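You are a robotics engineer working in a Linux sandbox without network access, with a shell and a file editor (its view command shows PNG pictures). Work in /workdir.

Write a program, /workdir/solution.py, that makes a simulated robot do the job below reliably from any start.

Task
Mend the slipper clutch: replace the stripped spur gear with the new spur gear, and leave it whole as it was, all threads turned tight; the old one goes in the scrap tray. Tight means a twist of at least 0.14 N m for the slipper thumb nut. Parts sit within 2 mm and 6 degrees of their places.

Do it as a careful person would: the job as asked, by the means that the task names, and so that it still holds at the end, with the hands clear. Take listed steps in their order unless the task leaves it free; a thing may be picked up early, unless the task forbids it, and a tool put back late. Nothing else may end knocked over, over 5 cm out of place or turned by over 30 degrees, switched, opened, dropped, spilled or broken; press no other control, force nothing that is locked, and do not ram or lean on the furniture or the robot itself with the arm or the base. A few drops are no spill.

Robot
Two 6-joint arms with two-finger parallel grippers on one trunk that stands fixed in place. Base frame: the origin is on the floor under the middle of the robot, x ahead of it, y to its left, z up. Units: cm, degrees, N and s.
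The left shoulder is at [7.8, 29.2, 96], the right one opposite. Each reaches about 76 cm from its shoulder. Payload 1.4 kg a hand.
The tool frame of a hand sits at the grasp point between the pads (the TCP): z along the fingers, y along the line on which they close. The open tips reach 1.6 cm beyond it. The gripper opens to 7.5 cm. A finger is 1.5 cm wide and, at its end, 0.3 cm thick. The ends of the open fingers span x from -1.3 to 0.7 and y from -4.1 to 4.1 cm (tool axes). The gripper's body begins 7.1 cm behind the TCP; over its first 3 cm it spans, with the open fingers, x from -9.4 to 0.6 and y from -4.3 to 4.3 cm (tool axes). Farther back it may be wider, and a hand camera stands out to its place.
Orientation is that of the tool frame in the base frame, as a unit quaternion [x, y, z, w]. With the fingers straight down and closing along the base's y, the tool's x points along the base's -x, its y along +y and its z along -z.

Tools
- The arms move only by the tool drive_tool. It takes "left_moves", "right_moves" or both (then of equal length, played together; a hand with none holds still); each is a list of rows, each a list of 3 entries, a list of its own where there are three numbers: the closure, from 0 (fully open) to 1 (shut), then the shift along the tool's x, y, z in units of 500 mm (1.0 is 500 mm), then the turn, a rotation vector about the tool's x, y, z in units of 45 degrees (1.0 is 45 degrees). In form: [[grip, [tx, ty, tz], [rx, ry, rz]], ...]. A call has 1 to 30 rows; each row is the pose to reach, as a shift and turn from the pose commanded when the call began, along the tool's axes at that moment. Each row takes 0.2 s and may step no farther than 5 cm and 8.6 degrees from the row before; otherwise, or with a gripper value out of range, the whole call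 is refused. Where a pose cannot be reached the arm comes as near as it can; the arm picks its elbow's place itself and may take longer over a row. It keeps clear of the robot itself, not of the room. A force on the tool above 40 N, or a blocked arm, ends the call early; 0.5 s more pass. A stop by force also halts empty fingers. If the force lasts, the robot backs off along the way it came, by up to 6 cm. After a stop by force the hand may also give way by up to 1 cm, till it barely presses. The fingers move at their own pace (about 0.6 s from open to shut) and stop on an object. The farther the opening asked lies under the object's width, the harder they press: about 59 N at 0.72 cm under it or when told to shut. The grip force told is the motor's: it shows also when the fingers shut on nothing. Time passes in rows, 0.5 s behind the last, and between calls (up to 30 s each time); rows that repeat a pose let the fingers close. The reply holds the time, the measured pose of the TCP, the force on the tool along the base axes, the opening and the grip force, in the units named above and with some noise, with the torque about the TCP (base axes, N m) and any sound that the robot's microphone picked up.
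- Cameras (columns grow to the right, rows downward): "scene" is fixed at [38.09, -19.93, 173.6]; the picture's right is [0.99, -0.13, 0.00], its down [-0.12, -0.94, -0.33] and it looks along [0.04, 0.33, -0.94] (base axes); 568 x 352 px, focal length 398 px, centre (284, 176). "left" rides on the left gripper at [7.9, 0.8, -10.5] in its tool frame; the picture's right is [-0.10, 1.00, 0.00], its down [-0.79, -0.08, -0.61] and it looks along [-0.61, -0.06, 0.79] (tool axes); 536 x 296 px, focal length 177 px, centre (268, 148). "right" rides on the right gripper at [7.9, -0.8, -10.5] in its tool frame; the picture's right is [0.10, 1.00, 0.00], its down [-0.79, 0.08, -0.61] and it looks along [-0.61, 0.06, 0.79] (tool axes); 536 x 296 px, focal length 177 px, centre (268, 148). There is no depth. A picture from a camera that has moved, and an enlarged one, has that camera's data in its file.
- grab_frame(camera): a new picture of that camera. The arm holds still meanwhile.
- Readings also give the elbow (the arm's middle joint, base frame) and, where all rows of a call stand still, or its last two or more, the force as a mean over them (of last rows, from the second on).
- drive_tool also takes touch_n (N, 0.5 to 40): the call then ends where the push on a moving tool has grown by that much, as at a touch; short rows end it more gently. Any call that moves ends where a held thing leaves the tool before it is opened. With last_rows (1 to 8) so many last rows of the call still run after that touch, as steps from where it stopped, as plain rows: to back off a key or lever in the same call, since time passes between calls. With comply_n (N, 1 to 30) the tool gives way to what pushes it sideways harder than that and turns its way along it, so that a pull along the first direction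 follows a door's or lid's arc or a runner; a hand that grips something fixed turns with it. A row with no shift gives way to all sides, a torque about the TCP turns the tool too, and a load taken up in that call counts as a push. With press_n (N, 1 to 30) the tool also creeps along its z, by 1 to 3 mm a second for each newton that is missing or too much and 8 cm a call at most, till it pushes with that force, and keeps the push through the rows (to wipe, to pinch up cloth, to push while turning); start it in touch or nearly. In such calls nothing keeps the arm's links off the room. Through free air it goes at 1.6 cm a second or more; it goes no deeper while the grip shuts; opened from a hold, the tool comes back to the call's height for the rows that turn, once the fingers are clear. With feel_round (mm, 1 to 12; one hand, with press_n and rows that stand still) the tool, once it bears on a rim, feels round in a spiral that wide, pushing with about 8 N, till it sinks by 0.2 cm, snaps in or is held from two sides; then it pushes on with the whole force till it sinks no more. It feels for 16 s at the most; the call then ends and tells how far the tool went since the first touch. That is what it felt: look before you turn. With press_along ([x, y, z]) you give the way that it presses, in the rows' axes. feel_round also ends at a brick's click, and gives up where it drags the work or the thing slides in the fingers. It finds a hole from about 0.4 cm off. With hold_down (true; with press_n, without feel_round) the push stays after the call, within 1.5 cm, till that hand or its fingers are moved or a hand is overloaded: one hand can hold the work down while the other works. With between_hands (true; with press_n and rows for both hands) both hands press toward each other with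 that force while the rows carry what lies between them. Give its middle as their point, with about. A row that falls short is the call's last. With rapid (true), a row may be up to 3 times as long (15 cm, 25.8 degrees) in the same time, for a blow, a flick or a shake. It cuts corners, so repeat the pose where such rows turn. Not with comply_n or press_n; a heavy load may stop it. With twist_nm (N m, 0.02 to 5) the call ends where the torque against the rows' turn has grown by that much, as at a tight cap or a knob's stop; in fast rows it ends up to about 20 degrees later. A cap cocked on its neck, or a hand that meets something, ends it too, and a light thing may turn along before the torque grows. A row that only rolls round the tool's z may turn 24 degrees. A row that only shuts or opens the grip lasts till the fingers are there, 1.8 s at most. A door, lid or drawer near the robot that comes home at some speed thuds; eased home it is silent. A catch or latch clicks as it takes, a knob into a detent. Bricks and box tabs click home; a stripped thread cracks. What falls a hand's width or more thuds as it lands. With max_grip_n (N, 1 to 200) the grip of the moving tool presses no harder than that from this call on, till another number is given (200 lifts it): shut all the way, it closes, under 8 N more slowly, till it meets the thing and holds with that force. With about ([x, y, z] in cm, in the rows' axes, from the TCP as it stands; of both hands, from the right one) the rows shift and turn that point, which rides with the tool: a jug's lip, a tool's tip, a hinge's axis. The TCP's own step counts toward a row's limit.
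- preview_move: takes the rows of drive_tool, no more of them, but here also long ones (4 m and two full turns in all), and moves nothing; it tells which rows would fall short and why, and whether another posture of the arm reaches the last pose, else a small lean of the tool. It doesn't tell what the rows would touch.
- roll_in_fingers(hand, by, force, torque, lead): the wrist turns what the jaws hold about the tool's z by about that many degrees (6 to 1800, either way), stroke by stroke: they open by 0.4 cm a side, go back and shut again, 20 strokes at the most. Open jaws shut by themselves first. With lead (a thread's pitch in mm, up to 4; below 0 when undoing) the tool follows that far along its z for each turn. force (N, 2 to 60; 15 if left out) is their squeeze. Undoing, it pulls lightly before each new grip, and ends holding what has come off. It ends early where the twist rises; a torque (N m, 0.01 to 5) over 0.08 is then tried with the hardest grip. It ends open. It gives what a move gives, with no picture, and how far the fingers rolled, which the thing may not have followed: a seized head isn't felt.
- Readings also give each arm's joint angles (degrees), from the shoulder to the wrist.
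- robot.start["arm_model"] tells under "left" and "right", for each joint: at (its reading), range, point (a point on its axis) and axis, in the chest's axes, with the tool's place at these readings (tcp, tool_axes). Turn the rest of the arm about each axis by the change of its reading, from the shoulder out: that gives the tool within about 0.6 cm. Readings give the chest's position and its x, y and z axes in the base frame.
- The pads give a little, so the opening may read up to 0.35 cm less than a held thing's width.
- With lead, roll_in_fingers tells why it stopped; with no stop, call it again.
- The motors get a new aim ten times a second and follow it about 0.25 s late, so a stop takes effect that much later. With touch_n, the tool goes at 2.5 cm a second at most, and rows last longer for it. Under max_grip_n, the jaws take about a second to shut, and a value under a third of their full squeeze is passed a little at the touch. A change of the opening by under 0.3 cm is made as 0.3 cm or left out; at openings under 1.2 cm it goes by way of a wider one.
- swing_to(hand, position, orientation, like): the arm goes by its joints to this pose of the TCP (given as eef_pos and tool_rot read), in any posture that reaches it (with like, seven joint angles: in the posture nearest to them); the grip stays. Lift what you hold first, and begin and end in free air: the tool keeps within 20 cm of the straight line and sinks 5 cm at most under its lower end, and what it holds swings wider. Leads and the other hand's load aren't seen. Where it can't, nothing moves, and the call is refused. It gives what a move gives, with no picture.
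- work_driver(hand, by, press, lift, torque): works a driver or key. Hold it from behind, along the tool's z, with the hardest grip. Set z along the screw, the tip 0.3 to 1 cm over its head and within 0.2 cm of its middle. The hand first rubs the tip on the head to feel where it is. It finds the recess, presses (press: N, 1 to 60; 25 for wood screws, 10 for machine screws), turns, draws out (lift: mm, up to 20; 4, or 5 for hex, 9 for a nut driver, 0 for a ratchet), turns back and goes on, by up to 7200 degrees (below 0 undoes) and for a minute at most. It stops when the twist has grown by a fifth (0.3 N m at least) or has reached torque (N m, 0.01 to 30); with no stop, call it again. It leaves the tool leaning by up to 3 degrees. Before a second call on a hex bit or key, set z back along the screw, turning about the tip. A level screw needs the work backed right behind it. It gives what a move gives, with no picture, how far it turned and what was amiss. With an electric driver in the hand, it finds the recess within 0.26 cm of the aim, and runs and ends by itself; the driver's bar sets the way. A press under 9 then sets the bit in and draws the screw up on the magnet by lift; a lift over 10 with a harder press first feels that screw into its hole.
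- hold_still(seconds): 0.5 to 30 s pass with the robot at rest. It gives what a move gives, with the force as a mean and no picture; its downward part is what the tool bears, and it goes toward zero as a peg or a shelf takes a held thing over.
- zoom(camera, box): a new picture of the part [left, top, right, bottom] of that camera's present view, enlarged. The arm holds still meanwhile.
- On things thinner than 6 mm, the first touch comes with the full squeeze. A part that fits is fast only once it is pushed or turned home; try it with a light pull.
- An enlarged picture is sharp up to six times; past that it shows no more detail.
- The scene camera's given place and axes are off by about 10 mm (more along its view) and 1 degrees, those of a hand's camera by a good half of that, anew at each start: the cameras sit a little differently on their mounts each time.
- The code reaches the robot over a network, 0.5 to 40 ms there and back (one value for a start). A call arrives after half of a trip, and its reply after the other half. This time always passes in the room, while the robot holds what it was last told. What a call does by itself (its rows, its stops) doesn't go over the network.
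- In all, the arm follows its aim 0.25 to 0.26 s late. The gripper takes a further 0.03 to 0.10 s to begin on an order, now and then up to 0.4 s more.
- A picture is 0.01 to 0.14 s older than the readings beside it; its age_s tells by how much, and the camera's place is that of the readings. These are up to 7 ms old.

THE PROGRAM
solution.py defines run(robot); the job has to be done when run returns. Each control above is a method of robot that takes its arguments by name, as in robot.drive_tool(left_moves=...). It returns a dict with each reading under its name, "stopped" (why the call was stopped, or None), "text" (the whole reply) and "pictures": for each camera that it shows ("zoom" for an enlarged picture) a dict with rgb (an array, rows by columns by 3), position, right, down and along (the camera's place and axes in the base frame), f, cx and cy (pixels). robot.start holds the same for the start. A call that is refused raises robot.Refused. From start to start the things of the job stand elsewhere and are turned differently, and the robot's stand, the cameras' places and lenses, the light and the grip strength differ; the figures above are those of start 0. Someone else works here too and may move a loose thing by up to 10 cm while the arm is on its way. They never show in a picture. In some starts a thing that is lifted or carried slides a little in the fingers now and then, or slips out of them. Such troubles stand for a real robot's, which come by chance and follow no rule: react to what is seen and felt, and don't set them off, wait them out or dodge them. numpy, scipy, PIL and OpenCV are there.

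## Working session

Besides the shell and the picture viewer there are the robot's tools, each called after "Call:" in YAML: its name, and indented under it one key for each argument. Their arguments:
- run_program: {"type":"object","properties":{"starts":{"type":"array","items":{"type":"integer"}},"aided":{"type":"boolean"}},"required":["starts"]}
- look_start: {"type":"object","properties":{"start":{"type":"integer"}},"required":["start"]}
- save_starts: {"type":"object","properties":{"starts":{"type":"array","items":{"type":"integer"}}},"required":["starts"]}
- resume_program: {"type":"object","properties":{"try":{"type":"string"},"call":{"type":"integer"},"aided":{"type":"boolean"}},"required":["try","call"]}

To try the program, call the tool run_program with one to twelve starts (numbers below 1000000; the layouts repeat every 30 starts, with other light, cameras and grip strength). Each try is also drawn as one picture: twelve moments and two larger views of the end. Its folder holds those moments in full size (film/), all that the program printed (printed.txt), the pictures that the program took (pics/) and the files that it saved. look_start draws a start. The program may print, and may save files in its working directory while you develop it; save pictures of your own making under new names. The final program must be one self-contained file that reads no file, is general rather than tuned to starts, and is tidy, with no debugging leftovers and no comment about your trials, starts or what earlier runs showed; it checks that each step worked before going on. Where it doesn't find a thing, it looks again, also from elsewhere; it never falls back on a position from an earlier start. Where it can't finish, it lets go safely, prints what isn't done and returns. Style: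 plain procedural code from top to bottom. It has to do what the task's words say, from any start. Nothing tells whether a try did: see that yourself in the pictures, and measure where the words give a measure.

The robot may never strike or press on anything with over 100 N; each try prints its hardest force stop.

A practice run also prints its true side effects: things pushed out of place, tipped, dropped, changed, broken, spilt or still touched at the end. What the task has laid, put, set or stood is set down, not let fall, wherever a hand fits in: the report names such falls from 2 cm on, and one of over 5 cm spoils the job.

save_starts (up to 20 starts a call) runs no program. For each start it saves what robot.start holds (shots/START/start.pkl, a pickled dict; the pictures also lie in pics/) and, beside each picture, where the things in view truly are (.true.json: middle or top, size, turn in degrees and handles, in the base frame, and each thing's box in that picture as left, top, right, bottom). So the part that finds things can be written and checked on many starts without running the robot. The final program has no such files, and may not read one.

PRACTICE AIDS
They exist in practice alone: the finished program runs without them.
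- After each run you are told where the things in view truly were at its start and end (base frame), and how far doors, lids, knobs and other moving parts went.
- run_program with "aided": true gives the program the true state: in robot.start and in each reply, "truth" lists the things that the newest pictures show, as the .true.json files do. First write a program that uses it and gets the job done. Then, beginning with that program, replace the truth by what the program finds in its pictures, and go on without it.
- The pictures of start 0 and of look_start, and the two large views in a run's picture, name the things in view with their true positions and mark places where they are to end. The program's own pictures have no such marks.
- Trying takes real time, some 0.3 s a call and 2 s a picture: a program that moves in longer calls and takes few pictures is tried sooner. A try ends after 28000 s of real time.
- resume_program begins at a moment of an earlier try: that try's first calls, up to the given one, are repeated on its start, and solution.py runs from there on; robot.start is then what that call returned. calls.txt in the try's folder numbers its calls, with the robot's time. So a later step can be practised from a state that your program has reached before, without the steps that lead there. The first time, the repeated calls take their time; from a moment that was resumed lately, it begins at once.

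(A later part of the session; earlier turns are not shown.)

```bash
cd /workdir && cat src/f_room.py src/g_find.py
```

```text
# ---------------------------------------------------------------- room to move
# An obstacle is an upright block: x, y, yaw, half length, half width, corner radius, top.

TABLE, TRAY_FLOOR, TRAY_RIM, TRAY_HALF = -1.6, 0.4, 2.4, 5.5
MAT_HALF = np.array([22.0, 13.0])
SHAFT, SHAFT_TIP = np.array([0.0, 1.0, 0.0]), 10.71
PEGS = [(-16.5, -7), (-16.5, 1), (-16.5, 8.5), (-0.5, -8.5), (7, -8.5)]
TRANSMISSION = [(-6.7, 1, 0, 3.5, 3.5, 3.5, 4.0), (-6.7, 1, 0, 0.7, 0.7, 0.7, 5.0), (-10, 1, 0, 0.7, 0.7, 0.7, 4.0),
                (-3.3, 1, 0, 0.7, 3.2, 0.7, 4.0), (-1.5, 1, 0, 3.0, 2.3, 0.5, 4.0), (1.6, 1, 0, 4.2, 2.5, 1.6, 5.4),
                (0, 1, 0, 1.7, 1.7, 1.7, 6.5), (3.5, 1, 0, 0.9, 0.9, 0.9, 7.5)]


def block_points(xs, ys, zs):
    return np.stack(np.meshgrid(xs, ys, zs), -1).reshape(-1, 3)


def finger_points(side, opening):
    points = []
    for back in (0, 0.3, 0.7, 1.2, 1.8, 2.6, 3.5, 4.7, 6, 7.3, 8.7):
        thick = np.interp(back, [0, 1.8, 3.5, 8.7], [0.25, 0.55, 1.3, 1.8])
        points.append(block_points(np.linspace(0.6, -0.55 - 0.95 * back, 4 + int(back / 2)),
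                                   side * (opening / 2 + np.array([0, thick])), [1.6 - back]))
    return np.vstack(points)


def hand_points(arm, opening):
    """Points of the fingers, and of the gripper's body and camera, in the tool frame."""
    fingers = np.vstack([finger_points(side, width) for side in (-1, 1) for width in np.atleast_1d(opening)])
    body = block_points(np.linspace(-9.4, 0.6, 8), np.linspace(-4.3, 4.3, 7), [-7.1, -8.6])
    wrist = block_points(np.linspace(-9.4, 0.6, 6), np.linspace(-4.8, 4.8, 6), [-10.5, -13])
    camera = carry(arm["eye"], block_points([-2.2, 0, 2.2], [-2.2, 0, 2.2], [-2.6, 0.3]))
    return fingers, np.vstack([body, wrist, camera, (camera + [0, 0, -12]) / 2])


def part_points(name):
    return np.vstack([ring_outline(radius, height, 16)[0] for radius, *heights in SOLIDS[name] for height in heights])


def block_distance(points, block, hollow=False):
    x, y, yaw, length, width, radius, top = block
    local = np.abs((points - [x, y, 0]) @ yaw_matrix(yaw))[..., :2] - [length - radius, width - radius]
    side = norm(np.maximum(local, 0), axis=-1) + np.minimum(local.max(-1), 0) - radius
    side = np.abs(side + 0.2) - 0.2 if hollow else side
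    above = points[..., 2] - top
    return np.where((side > 0) & (above > 0), np.hypot(side, above), np.maximum(side, above))


def tray_block(top):
    return (*job["tray"][:2, 3], bearing(job["tray"][:, 0]), TRAY_HALF, TRAY_HALF, 0.8, top)


def floor_distance(points):
    """Height of points over the table, the mat or the tray's floor."""
    gaps = [points[..., 2] - TABLE, block_distance(points, (0, 0, 0, *MAT_HALF, 0.2, 0))]
    if "tray" in job:
        gaps.append(block_distance(points, tray_block(job["tray"][2, 3] + TRAY_FLOOR)))
    return np.min(gaps, 0)


def clutch_blocks():
    """The shaft and the parts that are on it."""
    sizes = [(SOLIDS[name][0][0] + 0.2, foot + SOLIDS[name][-1][2]) for name, foot in job["stack"].items()]
    return [(*SHAFT[:2], 0, radius, radius, radius, top) for radius, top in sizes + [(0.3, SHAFT_TIP)]]


def obstacle_distance(points, ignored=()):
    """Distance of points from all that stands on the table; the leaflet leans back behind the mat."""
    blocks = TRANSMISSION + [(x, y, 0, 0.3, 0.3, 0.3, 0.6) for x, y in PEGS]
    blocks += [] if "clutch" in ignored else clutch_blocks()
    for name, pose in job["lying"].items():
        if name not in ignored:
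            body = carry(pose, part_points(name))
            radius = norm(body[:, :2] - body[:, :2].mean(0), axis=1).max()
            blocks.append((*body[:, :2].mean(0), 0, radius, radius, radius, body[:, 2].max()))
    gaps = [block_distance(points, block) for block in blocks]
    gaps.append(np.maximum(MAT_HALF[1] + 2 + 0.3 * points[..., 2] - points[..., 1], points[..., 2] - 25))
    if "tray" in job:
        gaps.append(block_distance(points, tray_block(job["tray"][2, 3] + TRAY_RIM), hollow=True))
    return np.min(gaps, 0)


def clearance(arm, poses, opening, ignored=(), held=None):
    """Room that the hand, and a (name, pose in the hand) that it holds, have at these poses."""
    fingers, body = hand_points(arm, opening)
    if held:
        fingers = np.vstack([fingers, carry(held[1], part_points(held[0]))])
    fingers, body = [np.array([carry(pose, points) for pose in poses]) for points in (fingers, body)]
    sunk = floor_distance(fingers).min()
    return min(obstacle_distance(fingers, ignored).min(), obstacle_distance(body, ignored).min() - 0.5,
               floor_distance(body).min() - 0.5, sunk if sunk < -0.25 else np.inf)


def outward(arm, point):
    """Heading from the arm's base to a point."""
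    return bearing(point - carry(inv(job["mat"]), arm["points"][0]))


def reaching_angles(arm, pose, elbow=23):
    """Joint angles that reach this pose with some degrees to spare and the elbow bent, or None."""
    goal = job["mat"] @ pose
    swing = bearing(goal[:3, 3] - arm["points"][0])
    roll = wrap(bearing(goal[:, 1]) - 90 - swing, 360)
    if abs(roll) > 125:
        return None
    angles, reached = solve_angles(arm, goal, np.radians([-swing, 25, 75, 60, 90, roll]))
    return angles if reached and joint_room(arm, angles) > 2 and elbow < np.degrees(angles[2]) < 135 else None


def elbow_bend(arm, poses):
    """The elbow's least bend at these poses, in degrees; 0 if one is out of reach."""
    return min(0 if angles is None else np.degrees(angles[2])
               for angles in (reaching_angles(arm, pose) for pose in poses))


def reaches(arm, poses):
    return elbow_bend(arm, poses) > 0


def body_allows(arm, poses):
    """Ask the robot whether its own body is in the way of these poses, which the joints reach."""
    origin = inv(forward(arm, arm["aim"])[0])
    steps = [origin @ forward(arm, reaching_angles(arm, pose))[0] for pose in poses]
    reply = call("preview_move", **{arm["side"] + "_moves": [tool_row(arm, step) for step in steps]})
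    say("preview", reply["text"][:200]) if "short" in reply["text"] else None  #D
    return "short" not in reply["text"]


def raised(pose, height):
    return frame([0, 0, height]) @ pose


def drawn_in(arm, pose, distance):
    return frame(yaw_matrix(outward(arm, pose[:3, 3]))[:, 0] * -distance) @ pose


def rise(arm, height, step=1.0):
    """Go straight up, or up and inward where the arm is too short for that."""
    start = true_pose(arm)
    paths = (joint_path(arm, between(start, drawn_in(arm, raised(start, height), inward * height), step))
             for inward in (0, 0.3, 0.7, 1.5))
    drive(arm, next((path for path in paths if path), None))


def via_angles(arm, pose, height):
    """Joint angles at this height over a pose, drawn in as far as the arm needs; none if it is that high."""
    lift = height - pose[2, 3]
    options = (reaching_angles(arm, drawn_in(arm, raised(pose, lift), inward)) for inward in (0, 1, 2.5, 5, 8, -3))
    return [] if lift < 0.5 else [angles for angles in options if angles is not None][:1]


def travel(arm, goal):
    """Go to a pose by the lowest way that is clear, rising and sinking at its ends."""
    start, end = true_pose(arm), reaching_angles(arm, goal, 10)
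    if end is None:
        raise RuntimeError("the %s arm cannot reach where it has to go" % arm["side"])
    at_ends, best = clearance(arm, [start, goal], finger_gap(arm), held=arm["holds"]), (-np.inf, None)
    for height in (0, 4, 7, 10, 13, 15, 18, 22):
        path = [read_angles(arm)]
        for stop in via_angles(arm, start, height) + via_angles(arm, goal, height) + [end]:
            shares = row_shares(gap(true_pose(arm, stop), true_pose(arm, path[-1])), 2.2)
            path += list(path[-1] + np.outer(shares, stop - path[-1]))
        room = clearance(arm, [true_pose(arm, angles) for angles in path], finger_gap(arm), held=arm["holds"])
        if room > best[0] + 0.05:
            best = (room, path)
        if room > min(1.2, at_ends - 0.05):
            break
    say("travel", height, round(best[0], 2), round(at_ends, 2)) if best[0] < 0.8 else None  #D
    if best[0] < min(0, at_ends - 0.3):
        raise RuntimeError("no clear way for the %s arm" % arm["side"])
    drive(arm, best[1])


def first_usable(arm, poses, opening, ignored=(), held=None, rooms=(0.9, 0.3, 0.0), lift=3.0):
    """The first of these poses that the hand can come down to with room around it and a well bent elbow, or None."""
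    known = {}
    for room, bend in product(rooms, (44, 34, 23)):
        for number, pose in enumerate(poses):
            way = [raised(pose, lift), raised(pose, lift / 3), pose]
            if number not in known:
                known[number] = np.array([clearance(arm, way, opening, ignored, held), elbow_bend(arm, way[::2])])
            if np.all(known[number] >= [room, bend]):
                if body_allows(arm, way[::2]):
                    return pose
                known[number][0] = -np.inf
    return None


def approach(arm, goal, lift, tolerance):
    """Come down to a pose, again with a trimmed aim while it is missed, and rest there."""
    trim = np.zeros(3)
    for attempt in range(3):
        if attempt:
            move(arm, raised(goal, lift), 1.0)
        move(arm, frame(trim) @ goal, 0.45)
        for depth in (0.15, 0.35):
            if true_pose(arm)[2, 3] > goal[2, 3] + 0.15:
                say("sink", depth, true_pose(arm)[2, 3] - goal[2, 3])  #D
                move(arm, raised(frame(trim) @ goal, -depth), 0.45)
        relax(arm)
        miss = goal[:3, 3] - true_pose(arm)[:3, 3]
        say("approach", attempt, miss)  #D
        if norm(miss[:2]) < tolerance and -0.2 < miss[2] < 0.3:
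            break
        trim = np.clip(trim + 0.6 * miss, -0.7, 0.7)

# ---------------------------------------------------------------- finding the things

MAT_HEIGHT = 76.6
LOOKOUTS = [((34, 15, 102), -25, 10), ((30, 2, 102), -50, 12), ((36, 24, 105), -5, 25), ((26, 14, 102), -40, 5),
            ((22, -4, 102), -65, 15)]


def uncovered(view, shapes):
    """The pixels of a view that none of these convex shapes covers."""
    cover = np.zeros(view["rgb"].shape[:2], np.uint8)
    for points in shapes:
        pixels = np.clip(project(view, points), -5000, 5000)
        cv2.fillConvexPoly(cover, cv2.convexHull(pixels.astype(np.int32)), 1)
    return cv2.dilate(cover, np.ones((5, 5), np.uint8)) == 0


def free_pixels(view):
    """The part of a view that the hand and its load do not cover."""
    shapes = [finger_points(-1, view["opening"]), finger_points(1, view["opening"]),
              block_points([-9.4, 0.6], [-6, 6], [-7.1, -9])]
    if view["load"]:
        shapes.append(carry(view["load"][1], 1.1 * part_points(view["load"][0])))
    return uncovered(view, [carry(view["tool"], points) for points in shapes])


def square_outline(half, radius, height):
    """The straight sides of a level square with round corners."""
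    side = line_outline([half, radius - half, height], [half, half - radius, height], 20)
    return joined([[part @ yaw_matrix(yaw) for part in side] for yaw in (0, 90, 180, 270)])


def rounded_block(x, y, length, width, radius, heights):
    """Points around the corners of a block with round upright edges."""
    corners = block_points([x - length + radius, x + length - radius], [y - width + radius, y + width - radius], [0])
    return np.vstack([ring_outline(radius, height, 12)[0] + corner for height in heights for corner in corners])


def open_pixels(view):
    """The part of a view that neither the hand nor the transmission covers."""
    shapes = [rounded_block(x, y, length, width, radius, (top - 4, top))
              for x, y, _, length, width, radius, top in TRANSMISSION + clutch_blocks()]
    return free_pixels(view) & uncovered(view, shapes)


def evidence(view, mask, points):
    """1 where a point shows the mask's colour, -1 where it does not, 0 where it is not seen."""
    signs = np.pad(np.where(mask, 1.0, -1.0) * free_pixels(view), 1)
    pixels = np.clip(project(view, points) + 1, 0, np.array(signs.shape[::-1]) - 1).astype(int)
    return signs[pixels[..., 1], pixels[..., 0]]


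def best_match(view, cues, places, yaws):
    """The level pose at which (points, mask, weight) cues fit a view best, and how well."""
    scores = np.array([sum(weight * evidence(view, mask, places[:, None] + points @ yaw_matrix(yaw).T).mean(1)
                           for points, mask, weight in cues) for yaw in yaws])
    yaw, place = np.unravel_index(np.argmax(scores), scores.shape)
    return frame(places[place], yaw_matrix(yaws[yaw])), scores.max() / sum(abs(cue[2]) for cue in cues)


def border_points(half, height, count):
    corners = np.c_[np.array([[1, 1], [-1, 1], [-1, -1], [1, -1], [1, 1]]) * half, [height] * 5]
    return np.vstack([np.linspace(a, b, count + 2)[1:-1] for a, b in zip(corners, corners[1:])])


def match_board(view, reach, yaws):
    """Where the mat's border and the transmission show in a view, in whole steps of the grid, and how well."""
    mat = colour_mask(view, "mat")
    cues = [(border_points(MAT_HALF - 0.6, 0, 16), mat, 2), (border_points(MAT_HALF + 0.7, 0, 16), mat, -2),
            (border_points([10, 7.5], 0, 6), mat, 1), (block_points([-8, -6, -4], [-0.5, 1, 2.5], [3.2]), mat, -1),
            (ring_outline(2.2, 7.3, 12)[0] + SHAFT, mat, -1),
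            (ring_outline(0.7, 10.5, 12)[0] + SHAFT, colour_mask(view, "nut"), 0.5),
            (ring_outline(1.3, 7.6, 12)[0] + SHAFT, colour_mask(view, "plate"), 0.5)]
    span = np.arange(-reach, reach + 1.0)
    return best_match(view, cues, block_points(span, span, [0]), yaws)


def find_mat(arm):
    """Set the mat frame from the grid's lines, the mat's border and the transmission on it."""
    job["mat"] = frame([0, 0, MAT_HEIGHT])
    view = enlarged(arm, UPPER_MIDDLE, 2)
    claimed = true_pose(arm) @ arm["eye"]
    rays, directions, _ = grid_line_points(view)
    steep = (unit(rays) @ claimed[:3, :3].T)[:, 2] < -0.5
    if steep.sum() < 300:
        return False
    lines = line_bearings(rays[steep], directions[steep], claimed[:3, :3])
    grid = frame(claimed[:3, 3] * [1, 1, 0], turn([0, 0, np.angle(np.exp(4j * lines).sum()) / 4]))
    camera = grid_pose(view, inv(grid) @ claimed, 3.0)
    if camera is None:
        return False
    view = wide_view(arm)
    view.update(pose=camera, tool=camera @ inv(arm["eye"]))
    board, score = match_board(view, 45, [0, 90, 180, 270])
    say("mat", (job["mat"] @ grid @ board)[:3, 3], bearing((grid @ board)[:, 0]), score)  #D
    if score < 0.34:
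        return False
    job["mat"] = job["mat"] @ grid @ board
    learn_offsets(arm, inv(board) @ view["tool"])
    return True


def floor_height(point):
    return 0.0 if np.all(np.abs(point[:2]) < MAT_HALF) else TABLE


def colour_spots(view, name, height):
    """Patches of a thing's colour on the table, as (pixel, place at this height, area in square cm)."""
    mask = colour_mask(view, name) & open_pixels(view)
    _, _, stats, middles = cv2.connectedComponentsWithStats(mask.astype(np.uint8))
    spots = []
    for count, pixel in zip(stats[1:, cv2.CC_STAT_AREA], middles[1:] + 0.5):
        place = on_level(view, pixel, height)
        local = carry(inv(view["pose"]), place)
        if count > 2 and abs(place[0]) < 36 and -28 < place[1] < MAT_HALF[1] + 2:
            spots.append((pixel, place, count * local[2] ** 3 / norm(local) / view["f"] ** 2))
    return spots


def find_tray(view):
    """Update the tray's pose from its red silhouette and its rim; tells whether enough of it was seen."""
    spots = [spot for spot in colour_spots(view, "tray", 1.2) if spot[2] > 3]
    if sum(spot[2] for spot in spots) < 10:
        return False
    free = open_pixels(view)
    red, mat = colour_mask(view, "tray") & free, colour_mask(view, "mat") & free
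    votes = red - 1.5 * mat - 0.05 * free
    box = rounded_block(0, 0, TRAY_HALF, TRAY_HALF, 0.6, (0, TRAY_RIM))
    rim = joined([square_outline(half, 0.8, TRAY_RIM) for half in (TRAY_HALF, TRAY_HALF - 0.3)])

    def pose_of(numbers):
        return frame([*numbers[:2], level], yaw_matrix(numbers[2]))

    def covered(image, numbers):
        pixels = project(view, carry(pose_of(numbers), box)) - 0.5
        cover = np.zeros(image.shape, np.uint8)
        cv2.fillConvexPoly(cover, cv2.convexHull(np.clip(pixels * 16, -1e5, 1e5).astype(np.int32)), 1, shift=4)
        return image[cover > 0].sum()

    place = max(spots, key=lambda spot: spot[2])[1]
    best, level = np.r_[place[:2], 0], floor_height(place)
    for step, yaws in ((1.2, np.arange(-45, 45, 10)), (0.4, np.arange(-9, 10, 3)), (0.12, np.arange(-2, 3))):
        shifts = np.arange(-3, 4) * step
        best = max(best + block_points(shifts, shifts, yaws), key=lambda numbers: covered(votes, numbers))
    starts, fits = [best] + ([np.r_[job["tray"][:2, 3], bearing(job["tray"][:, 0])]] if "tray" in job else []), []
    for start in starts:
        seen = evidence(view, free, carry(pose_of(start), rim[0])) > 0
        if seen.sum() > 40:
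            outline = [part[seen] for part in rim]
            numbers, share = fit_outline([view], lambda _, numbers: drawn(view, outline, pose_of(numbers)),
                                         start, [0.5, 0.5, 5], (4, 3, 2, 2))
            say("tray", numbers, round(share, 2), round(covered(votes, numbers) / covered(votes, best), 2), round(covered(red, numbers) / covered(free, numbers), 2), truth("tray"))  #D
            if (covered(votes, numbers) > 0.75 * covered(votes, best)
                    and covered(red, numbers) > 0.5 * covered(free, numbers)):
                fits.append((share, numbers))
    share, numbers = max(fits, key=lambda fit: fit[0], default=(0, None))
    if share > 0.4:
        job["tray"] = pose_of(numbers)
    return share > 0.4


def middle_of(name, pose):
    return carry(pose, [0, 0, SOLIDS[name][-1][2] / 2])


def lean_of(pose):
    return np.degrees(np.arccos(np.clip(pose[2, 2], -1, 1)))


def looks_right(view, name, pose, share):
    """Whether a fit lies on edges, shows the part's colour and hides the mat; glare may spoil one of these."""
    radius, _, height = SOLIDS[name][-1]
    body = carry(pose, np.vstack([ring_outline(0.6 * radius, height / 2, 12)[0],
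                                  ring_outline(0.9 * radius, height / 4, 12)[0]]))
    covering = evidence(view, colour_mask(view, "mat"), body).mean() < 0
    coloured = np.mean(evidence(view, colour_mask(view, name), body) > 0) > 0.1
    return sum([share > 0.5, covering, coloured]) > 1


def resting_guesses(view, name, pixel):
    """Poses in which a part seen at this pixel may rest: upright on a level, or leaning on the mat's edge."""
    half, guesses = SOLIDS[name][-1][2] / 2, []
    for level in [0, TABLE] + ([job["tray"][2, 3] + TRAY_FLOOR] if "tray" in job else []):
        place = on_level(view, pixel, level + half) - [0, 0, half]
        if np.abs(floor_distance(place + ring_outline(0.5, 0, 4)[0])).min() < 0.05:
            guesses.append(frame(place))
    for axis, side in ((0, -1), (0, 1), (1, -1), (1, 1)) if "gear" in name else ():
        down = side * np.eye(3)[axis]
        for lean in np.radians(np.arange(19, 56, 4)):
            foot = down * (MAT_HALF[axis] - TABLE / np.tan(lean) - 2.65 * np.cos(lean))
            pose = frame(foot + [0, 0, TABLE + 2.65 * np.sin(lean)], turn(np.cross([0, 0, 1], down) * lean))
            shift = on_level(view, pixel, middle_of(name, pose)[2]) - middle_of(name, pose)
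            if abs(shift[axis]) < 1.2:
                guesses.append(frame(shift) @ pose)
    return guesses


def fit_loose(view, name, guesses, reach, least):
    """The pose of a part that lies about as one of these guesses has it and shows enough of its outline, or None."""
    poses = search_part(view, name, [pose for guess in guesses for pose in spun(name, guess)], reach)
    spin, fits = 0.3 if name in SPINS else 1e-4, []
    for pose in poses[:5]:
        if lean_of(pose) < 1:
            fit, share = refine_part(view, name, pose, [1, 1, 0.003, 0.0005, 0.0005, spin])
            fits.append((share + 0.12, share, fit))
        if "gear" in name:
            fit, share = refine_part(view, name, pose, [1, 1, 0.15, 0.1, 0.1, spin], reaches=(5, 4, 3, 3, 2, 2))
            fits += [(share, share, fit)] if lean_of(fit) > 6 else []
    _, share, pose = max(fits, key=lambda fit: fit[0], default=(0, 0, frame()))
    say("loose", name, pose[:3, 3], round(lean_of(pose), 1), round(share, 2), truth(name))  #D
    return pose if share > least and looks_right(view, name, pose, share) else None


def part_view(arm, name, point):
    """A picture that is enlarged to show a part at this point with some room around it."""
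    distance = norm(point - carry(true_pose(arm), arm["eye"][:3, 3]))
    return close_view(arm, point, np.clip(1.55 * distance / (2 * SOLIDS[name][0][0] + 2.6), 2, 6))


def look_from(arm, target, swing=0):
    """Bring the hand's camera to a place from which it sees this point from afar. Returns its view, or None."""
    heading = outward(arm, target) + swing + job["sidestep"]
    poses = []
    for tilt in (20, 5, 35, -8):
        back = 29 * np.tan(np.radians(tilt + 17)) - 13.1 * np.cos(np.radians(tilt - 53))
        poses.append(hand_pose(target * [1, 1, 0] + yaw_matrix(heading) @ [-back, 0, 20], heading, tilt))
    pose = first_usable(arm, poses, finger_gap(arm), rooms=[1.5], lift=0)
    if pose is None:
        return None
    travel(arm, pose)
    return locate(arm)


def spot_part(arm, name, views):
    """Look closer at the likeliest patches of a part's colour in these views; note where the part lies."""
    radius, height = SOLIDS[name][0][0], SOLIDS[name][-1][2]
    size, tried = 2.2 * radius ** 2 + radius * height, []
    spots = [spot for view in views for spot in colour_spots(view, name, height / 2) if 0.06 < spot[2] / size < 2.5]
    for _, place, _ in sorted(spots, key=lambda spot: abs(np.log(spot[2] / size))):
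        if len(tried) < 3 and all(norm(place - other) > 1 for other in tried):
            tried.append(place)
            close = part_view(arm, name, place)
            pose = fit_loose(close, name, resting_guesses(close, name, project(close, place)), 40, 0.48)
            if pose is not None:
                job["lying"][name] = pose
                return True
    return False


def search(name):
    """Look for a loose part or the tray with the left hand's camera, from one place after another."""
    arm = take_turn("left")
    set_fingers(arm, arm["opening"] if arm["holds"] else FULL_OPENING)
    job["lying"].pop(name, None)
    for x, y, swing in ((7, -5, 0), (-9, 7, 0), (5, 6, 20), (-9, -4, 0), (14, -11, -20), (-3, -14, -30), (16, 5, 25)):
        nearer = look_from(arm, np.array([x, y, 0.0]), swing)
        if nearer:
            wide = wide_view(arm)
            tray_seen = find_tray(wide)
            if tray_seen if name == "tray" else spot_part(arm, name, [nearer, wide]):
                return
    job["missing"] = name
    raise RuntimeError("the %s is nowhere to be seen" % name)


def rest_pose(arm):
    place, heading = ([26, 32, 101], 5) if arm["side"] == "left" else ([15, -49, 101], -65)
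    return inv(job["mat"]) @ hand_pose(place, heading, 10)


def take_turn(side):
    """One arm works at a time; the other waits at its own side."""
    if job["working"] != side:
        travel(job[job["working"]], rest_pose(job[job["working"]]))
        job["working"] = side
    arm = job[side]
    reset_aim(arm)
    for target in ([0, -6, 0], [8, -3, 0], [-8, -3, 0]):
        if not arm["calibrated"] and look_from(arm, np.array(target, float)):
            calibrate_eye(arm)
            forget_offsets(arm)
            locate(arm)
            view = wide_view(arm)
            forget_offsets(arm)
            learn_offsets(arm, inv(match_board(view, 7, [0])[0]) @ view["tool"])
            say("cell", match_board(view, 7, [0])[0][:2, 3], match_board(view, 7, [0])[1])  #D
    if not arm["calibrated"]:
        raise RuntimeError("the %s hand's camera cannot make out its fingers" % side)
    return arm


def survey(_):
    """Find the mat, the tray and the new gear."""
    arm = job["left"]
    move(job["right"], rest_pose(job["right"]))
    for place, heading, tilt in LOOKOUTS:
        move(arm, inv(job["mat"]) @ hand_pose(place, heading, tilt))
        if not arm["calibrated"]:
            calibrate_eye(arm)
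        if arm["calibrated"] and find_mat(arm):
            search("new gear")
            if "tray" not in job:
                search("tray")
            return
    raise RuntimeError("the mat with the transmission is nowhere to be seen")
```

```bash
cd /workdir && cat src/h_handle.py src/j_run.py
```

```text
# ---------------------------------------------------------------- handling the parts

OPENINGS = {"nut": 3.6, "spring": 2.8, "plate": 3.1, "old gear": 6.6, "new gear": 6.7}
GRIP_HEIGHTS = {"nut": 0.18, "spring": 0.35, "plate": 0.45, "old gear": 0.12, "new gear": 0.14}
CARRYING_GRIP = 45


def grip_pose(name, heading, tilt):
    """The tool's pose in a part's frame, with the fingers' lowest corner just over its foot."""
    height = GRIP_HEIGHTS[name] + 0.6 * abs(np.sin(np.radians(tilt)))
    return hand_pose([0, 0, height], heading, tilt) @ frame([0, 0, -1.6])


def strain(arm, pose):
    """How far a tool pose is from the arm's easiest one, in degrees."""
    easiest = hand_pose(pose[:3, 3], outward(arm, pose[:3, 3]) + job["sidestep"], 15)
    step = np.degrees(gap(pose, easiest)[3:])
    return norm(step * [1, 1, 0.5])


def in_sight(arm, tool, point):
    """Whether the hand's camera, at this tool pose, sees a point past the transmission."""
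    sight = np.linspace(point, carry(tool, arm["eye"][:3, 3]), 25)[2:]
    return min(block_distance(sight, block).min() for block in TRANSMISSION + clutch_blocks()) > 0.4


def grips(arm, name, pose, tilts):
    """Tool poses that grip a part at this pose, the easiest first."""
    ranked = [(strain(arm, tool) + 2 * abs(tilt - tilts[0]), tool) for tilt in tilts for heading in range(0, 360, 10)
              for tool in [pose @ grip_pose(name, heading, tilt)] if strain(arm, tool) < 85]
    return [tool for _, tool in sorted(ranked, key=lambda each: each[0])]


def placings(arm, hold, place, leans=(0,)):
    """Tool poses that bring a held part upright, or nearly, until it or a fingertip rests at this place's level."""
    ranked = []
    body = np.vstack([carry(hold[1], part_points(hold[0])), finger_points(1, WIDTHS[hold[0]]) - [0, 0, 0.1]])
    for lean in leans:
        tool = inv(hold[1])
        tool = frame(rotation=turn(tool[:3, 1] * -np.radians(lean))) @ tool
        for spin in range(0, 360, 10):
            pose = frame(place - [0, 0, carry(tool, body)[:, 2].min()], yaw_matrix(spin)) @ tool
            ranked.append((strain(arm, pose) + 4 * abs(lean), strain(arm, pose), pose))
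    return [pose for _, awkward, pose in sorted(ranked, key=lambda each: each[0]) if awkward < 55]


def held_part(arm):
    return true_pose(arm) @ arm["holds"][1]


def between_pads(pose):
    """Shut fingers centre a round part and set its axis along their pads."""
    axis = unit(pose[:3, 2] * [1, 0, 1])
    return frame(pose[:3, 3] * [1, 0, 1], turn(np.cross(pose[:3, 2], axis)) @ pose[:3, :3])


def close_on(arm, name, pose, others=()):
    """Shut the fingers on a resting part, check its width and note how it sits in the hand."""
    set_fingers(arm, 0, max_grip_n=CARRYING_GRIP)
    say("closed", name, finger_gap(arm), truth(name))  #D
    if abs(finger_gap(arm) - WIDTHS[name]) > 0.3:
        raise RuntimeError("the fingers missed the %s" % name)
    locate(arm)
    view = part_view(arm, name, middle_of(name, pose))
    pose = view["tool"] @ between_pads(inv(view["tool"]) @ pose)
    if lean_of(pose) < 5:
        fit, share = fit_resting(view, name, pose[:3, 3], 25, others)
        say("grip fit", fit[:3, 3] - pose[:3, 3], share)  #D
        if share > 0.36 and norm(fit[:3, 3] - pose[:3, 3]) < 0.45:
            pose = fit
    arm["holds"] = (name, between_pads(inv(view["tool"]) @ pose))


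def check_hold(arm):
    """See how the part sits in the fingers now, since it may have slid or tipped."""
    name, hold = arm["holds"]
    view = part_view(arm, name, middle_of(name, held_part(arm)))
    was = view["tool"] @ hold
    doubt = [0.2, 0.2, 0.2, 0.06, 0.06, 0.3 if name in SPINS else 1e-4]
    pose, share = was, 0
    for tips in ([0], [-8, 8, -17, 17, -27, 27]):
        starts = [start for tip in np.radians(tips)
                  for start in spun(name, nudged(was, np.r_[0, 0, 0, view["tool"][:3, 1] * tip]))]
        if share < 0.5:
            fits = [refine_part(view, name, start, doubt, prior=frame(was[:3, 3], start[:3, :3]))
                    for start in search_part(view, name, starts, 40, level=False)[:3]]
            pose, share = max([(pose, share)] + fits, key=lambda fit: fit[1] + 0.08 * (fit[0] is pose))
    slid = np.cross(middle_of(name, pose) - middle_of(name, was), unit(was[:3, 3] - view["pose"][:3, 3]))
    tipped = np.degrees(norm(np.cross(pose[:3, 2], was[:3, 2])))
    say("hold", name, hold[:3, 3], "slid", round(norm(slid), 3), "tipped", round(tipped, 1), round(share, 2), was[:3, 3], truth(name))  #D
    if share > 0.36 and (norm(slid) > 0.05 or tipped > 5):
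        arm["holds"] = (name, between_pads(inv(view["tool"]) @ pose))


def look_again(arm, name):
    """Fit a loose part where it was last seen; tells how far it has moved, or forgets its place."""
    was = job["lying"].pop(name)
    view = part_view(arm, name, middle_of(name, was))
    pose = fit_loose(view, name, [was] + resting_guesses(view, name, project(view, middle_of(name, was))), 50, 0.4)
    if pose is None:
        raise RuntimeError("the %s is not where it was" % name)
    job["lying"][name] = pose
    return norm(pose[:3, 3] - was[:3, 3]) + 3 * norm(pose[:3, 2] - was[:3, 2])


def plan_pick(name, sides):
    """The first of these hands that gets at a loose part, with its pose and opening; best with the part in sight."""
    pose, fingers = job["lying"][name], hand_points(job["left"], [WIDTHS[name], OPENINGS[name]])[0]
    for side in sides:
        tools = [tool for tool in grips(job[side], name, pose, (15, 25, 5, 33, -5)) if reaches(job[side], [tool])]
        tools.sort(key=lambda tool: floor_distance(carry(tool, fingers)).min() < 0.03)
        if tools:
            arm = take_turn(side)
            sighted = [tool for tool in tools if in_sight(arm, tool, middle_of(name, pose))]
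            for choice, opening in ((sighted, OPENINGS[name]), (tools, OPENINGS[name]), (tools, WIDTHS[name] + 0.9)):
                tool = first_usable(arm, choice, [WIDTHS[name], opening], [name], rooms=(0.9, 0.5, 0.2))
                if tool is not None:
                    return arm, tool, opening
    del job["lying"][name]
    raise RuntimeError("no hand can get at the %s" % name)


def pick_up(name, sides=("left", "right")):
    """Grip a loose part where it lies now, and lift it. Returns the arm that holds it."""
    for _ in range(4):
        if name not in job["lying"]:
            search(name)
        pose = job["lying"][name]
        arm, tool, opening = plan_pick(name, sides)
        set_fingers(arm, opening)
        travel(arm, raised(tool, 3))
        locate(arm)
        if not in_sight(arm, tool, middle_of(name, pose)) or look_again(arm, name) < 0.6:
            shift = job["lying"][name][:3, 3] - pose[:3, 3]
            approach(arm, frame(shift) @ tool, 1.8, 0.2)
            close_on(arm, name, job["lying"].pop(name))
            rise(arm, 3, 0.8)
            check_hold(arm)
            return arm
    raise RuntimeError("the %s does not stay in one place" % name)


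def set_down(arm, tool, opening):
    """Lower the held part until it rests, let go of it and see that it lies there."""
    name, hold = arm["holds"]
    goal = tool @ hold
    travel(arm, raised(tool, 2.2))
    locate(arm)
    check_hold(arm)
    tool = goal @ inv(arm["holds"][1])
    for depth in (0.1, 0.35, 0.6):
        move(arm, raised(tool, -depth), 0.4)
        if held_part(arm)[2, 3] < goal[2, 3] + 0.12:
            break
    place = held_part(arm)[:3, 3]
    job["lying"][name] = frame(place - [0, 0, floor_distance(place)])
    say("down", name, held_part(arm)[:3, 3], goal[:3, 3], truth(name))  #D
    relax(arm)
    arm["holds"] = None
    set_fingers(arm, opening)
    rise(arm, 3)
    locate(arm)
    look_again(arm, name)


def park(arm, side="left"):
    """Stand the held part on a free place of the mat from which the hand of this side can take it."""
    name, taker = arm["holds"][0], job[side]
    places = block_points(np.arange(-19, 15, 1.5), np.arange(-10.5, 11, 1.5), [0])
    radius = SOLIDS[name][0][0]
    room = np.minimum(obstacle_distance(places) - radius, np.min(MAT_HALF - np.abs(places[:, :2]), 1) - radius + 1.5)
    span = norm((carry(job["mat"], places) - taker["points"][0])[:, :2], axis=1)
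    cost = 3 * np.maximum(4 - room, 0) + 0.5 * np.abs(span - 40) + 0.2 * norm(places - SHAFT, axis=1)
    handy = []
    for number in np.argsort(cost):
        place = places[number]
        easy = frame(place) @ grip_pose(name, outward(taker, place), 15)
        if (room[number] > 1.2 and in_sight(taker, easy, place) and reaches(taker, [easy, raised(easy, 3)])
                and clearance(taker, [easy], OPENINGS[name]) > 0.8):
            handy.append(place)
    for leans in ([0], [-10, 10], [-20, 20], [-30, 30]):
        for place in handy[:8] + handy[8::4]:
            tools = placings(arm, arm["holds"], place, leans)[:8]
            tool = first_usable(arm, tools, [WIDTHS[name], OPENINGS[name]], held=arm["holds"], rooms=[0.8])
            if tool is not None:
                set_down(arm, tool, OPENINGS[name])
                return
    raise RuntimeError("no free place for the %s" % name)


def tray_tilt(arm, name):
    """The least tilt of the grip with which the arm reaches over the tray with its elbow well bent."""
    for tilt in (15, 22, 29):
        tools = placings(arm, (name, inv(grip_pose(name, 0, tilt))), job["tray"][:3, 3] + [0, 0, 3.5])
        if any(elbow_bend(arm, [tool]) > 55 for tool in tools[:8]):
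            return tilt
    return 35


def tray_placing(arm, hold):
    """The tool pose that lays a held gear in the tray, or None."""
    middle = job["tray"][:3, 3] + [0, 0, TRAY_FLOOR]
    nearer = middle - yaw_matrix(outward(arm, middle))[:, 0] * 0.8
    for leans in ((0, 4, 8), (12, 16, 20)):
        tools = [tool for lean in leans for place in (middle, nearer) for tool in placings(arm, hold, place, [lean])]
        tool = first_usable(arm, tools, [WIDTHS[hold[0]], 6.2], held=hold, rooms=(0.6, 0.35), lift=3.5)
        if tool is not None:
            return tool
    return None


def in_tray(pose):
    return np.all(np.abs(carry(inv(job["tray"]), pose[:3, 3])[:2]) < TRAY_HALF - 2.2)


def put_in_tray(arm):
    """Lay the held gear in the tray. Tells whether this hand, as it holds the gear, reached there."""
    for _ in range(3):
        tool, was = tray_placing(arm, arm["holds"]), job["tray"]
        if tool is None:
            return False
        travel(arm, raised(tool, 3.5))
        locate(arm)
        if not find_tray(wide_view(arm)):
            search("tray")
            take_turn(arm["side"])
        if norm(job["tray"][:3, 3] - was[:3, 3]) < 0.6:
            set_down(arm, tool, 6.2)
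            return True
    raise RuntimeError("the tray does not stay in one place")

# ---------------------------------------------------------------- the job

def holder(name):
    return next((job[side] for side in ("left", "right") if job[side]["holds"] and job[side]["holds"][0] == name), None)


def look_for_missing():
    """A part that slipped out of the fingers, or is not found on the table, may be on the shaft."""
    name = job["missing"]
    if name in SEATS and all(SEATS[other] < SEATS[name] for other in job["stack"] if other != name):
        arm = take_turn("left")
        travel(arm, over_shaft(seat(name) @ shaft_grip(arm, name, (15, 22, 30))))
        check_stack(arm, name)
    job["missing"] = None


def remove(name):
    """Take a part off the shaft and stand it on the mat."""
    if name in job["stack"] and not holder(name):
        if name == "nut":
            undo_nut()
        else:
            take_off(name)
    if holder(name):
        park(holder(name))
    elif name not in job["lying"]:
        search(name)


def scrap(name):
    """Take the stripped gear off the shaft and lay it in the tray, if need be with a new grip or the other hand."""
    arm = job["left"]
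    if name in job["stack"] and not holder(name):
        take_off(name, (tray_tilt(arm, name), 22, 15))
    arm = holder(name) or pick_up(name)
    for sides in (("left", "right"), ("right", "left"), None):
        if put_in_tray(arm) or not sides:
            break
        park(arm, sides[0])
        arm = pick_up(name, sides)
    if holder(name) or not in_tray(job["lying"][name]):
        raise RuntimeError("the %s is not in the tray" % name)


def fit(name):
    """Put a part on the shaft; the nut is screwed tight."""
    arm = job["left"]
    if name != "nut" and seat(name)[2, 3] != SEATS[name]:
        take_off(name)
    if name not in job["stack"]:
        if (holder(name) or pick_up(name)) is not arm:
            park(job["right"])
            pick_up(name, ["left"])
        put_on(arm)
    if name == "nut":
        screw_down(arm)
        return
    arm["holds"] = None
    set_fingers(arm, OPENINGS[name])
    move(arm, over_shaft(true_pose(arm)), 0.8)
    if check_stack(arm, name) != SEATS[name]:
        raise RuntimeError("the %s is not on its seat" % name)


STEPS = [(survey, None, "find the transmission and the new gear"),
         (remove, "nut", "take off the thumb nut"), (remove, "spring", "take off the spring"),
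         (remove, "plate", "take off the outer plate"), (scrap, "old gear", "put the stripped gear in the scrap tray"),
         (fit, "new gear", "put on the new gear"), (fit, "plate", "put the outer plate back"),
         (fit, "spring", "put the spring back"), (fit, "nut", "screw the thumb nut tight")]


def back_off():
    """After a setback: open empty fingers and rise clear of the work."""
    arm = job[job["working"]]
    if not arm["holds"] and arm["opening"] == 0:
        set_fingers(arm, max(finger_gap(arm) + 1.5, 3.6))
    tool = true_pose(arm)
    at_shaft = norm((carry(tool, [0, 0, 1.6]) - job["shaft"])[:2]) < 3
    height = SHAFT_TIP + 3.5 - tool[2, 3] if at_shaft else 5.5 - tool[2, 3]
    if height > 0.5:
        rise(arm, height, 0.8)
    if arm["holds"]:
        job["stack"].pop(arm["holds"][0], None)
    reset_aim(arm)


def persist(step, name):
    """Do a step, going at it again after each setback, then also from other sides. Tells whether it got done."""
    for attempt, sidestep in enumerate((0, 0, 25, -25, 0, 40, -40)):
        job["sidestep"] = sidestep
        try:
            if attempt:
                back_off()
                look_for_missing()
            step(name)
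            return True
        except (RuntimeError, ValueError, job["robot"].Refused) as setback:
            print("Setback:", setback)
            say("SETBACK", setback, truth(name or "tray"))  #D
    return False


def clear_hands(_):
    """Stand down whatever is still held, and take the working arm away."""
    arm = job[job["working"]]
    back_off()
    if arm["holds"]:
        park(arm)
    travel(arm, rest_pose(arm))


def run(robot):
    job.update({"robot": robot, "readings": dict(robot.start), "mat": frame([0, 0, MAT_HEIGHT]), "lying": {},
                "shaft": SHAFT, "stack": {name: SEATS[name] for name in ("old gear", "plate", "spring", "nut")},
                "working": "left", "missing": None})
    job.update(left=make_arm("left"), right=make_arm("right"))
    for number, (step, name, words) in enumerate(STEPS):
        say("=====", words)  #D
        if not persist(step, name):
            print("Not done:", "; ".join(words for _, _, words in STEPS[number:]))
            break
    persist(clear_hands, None)
```

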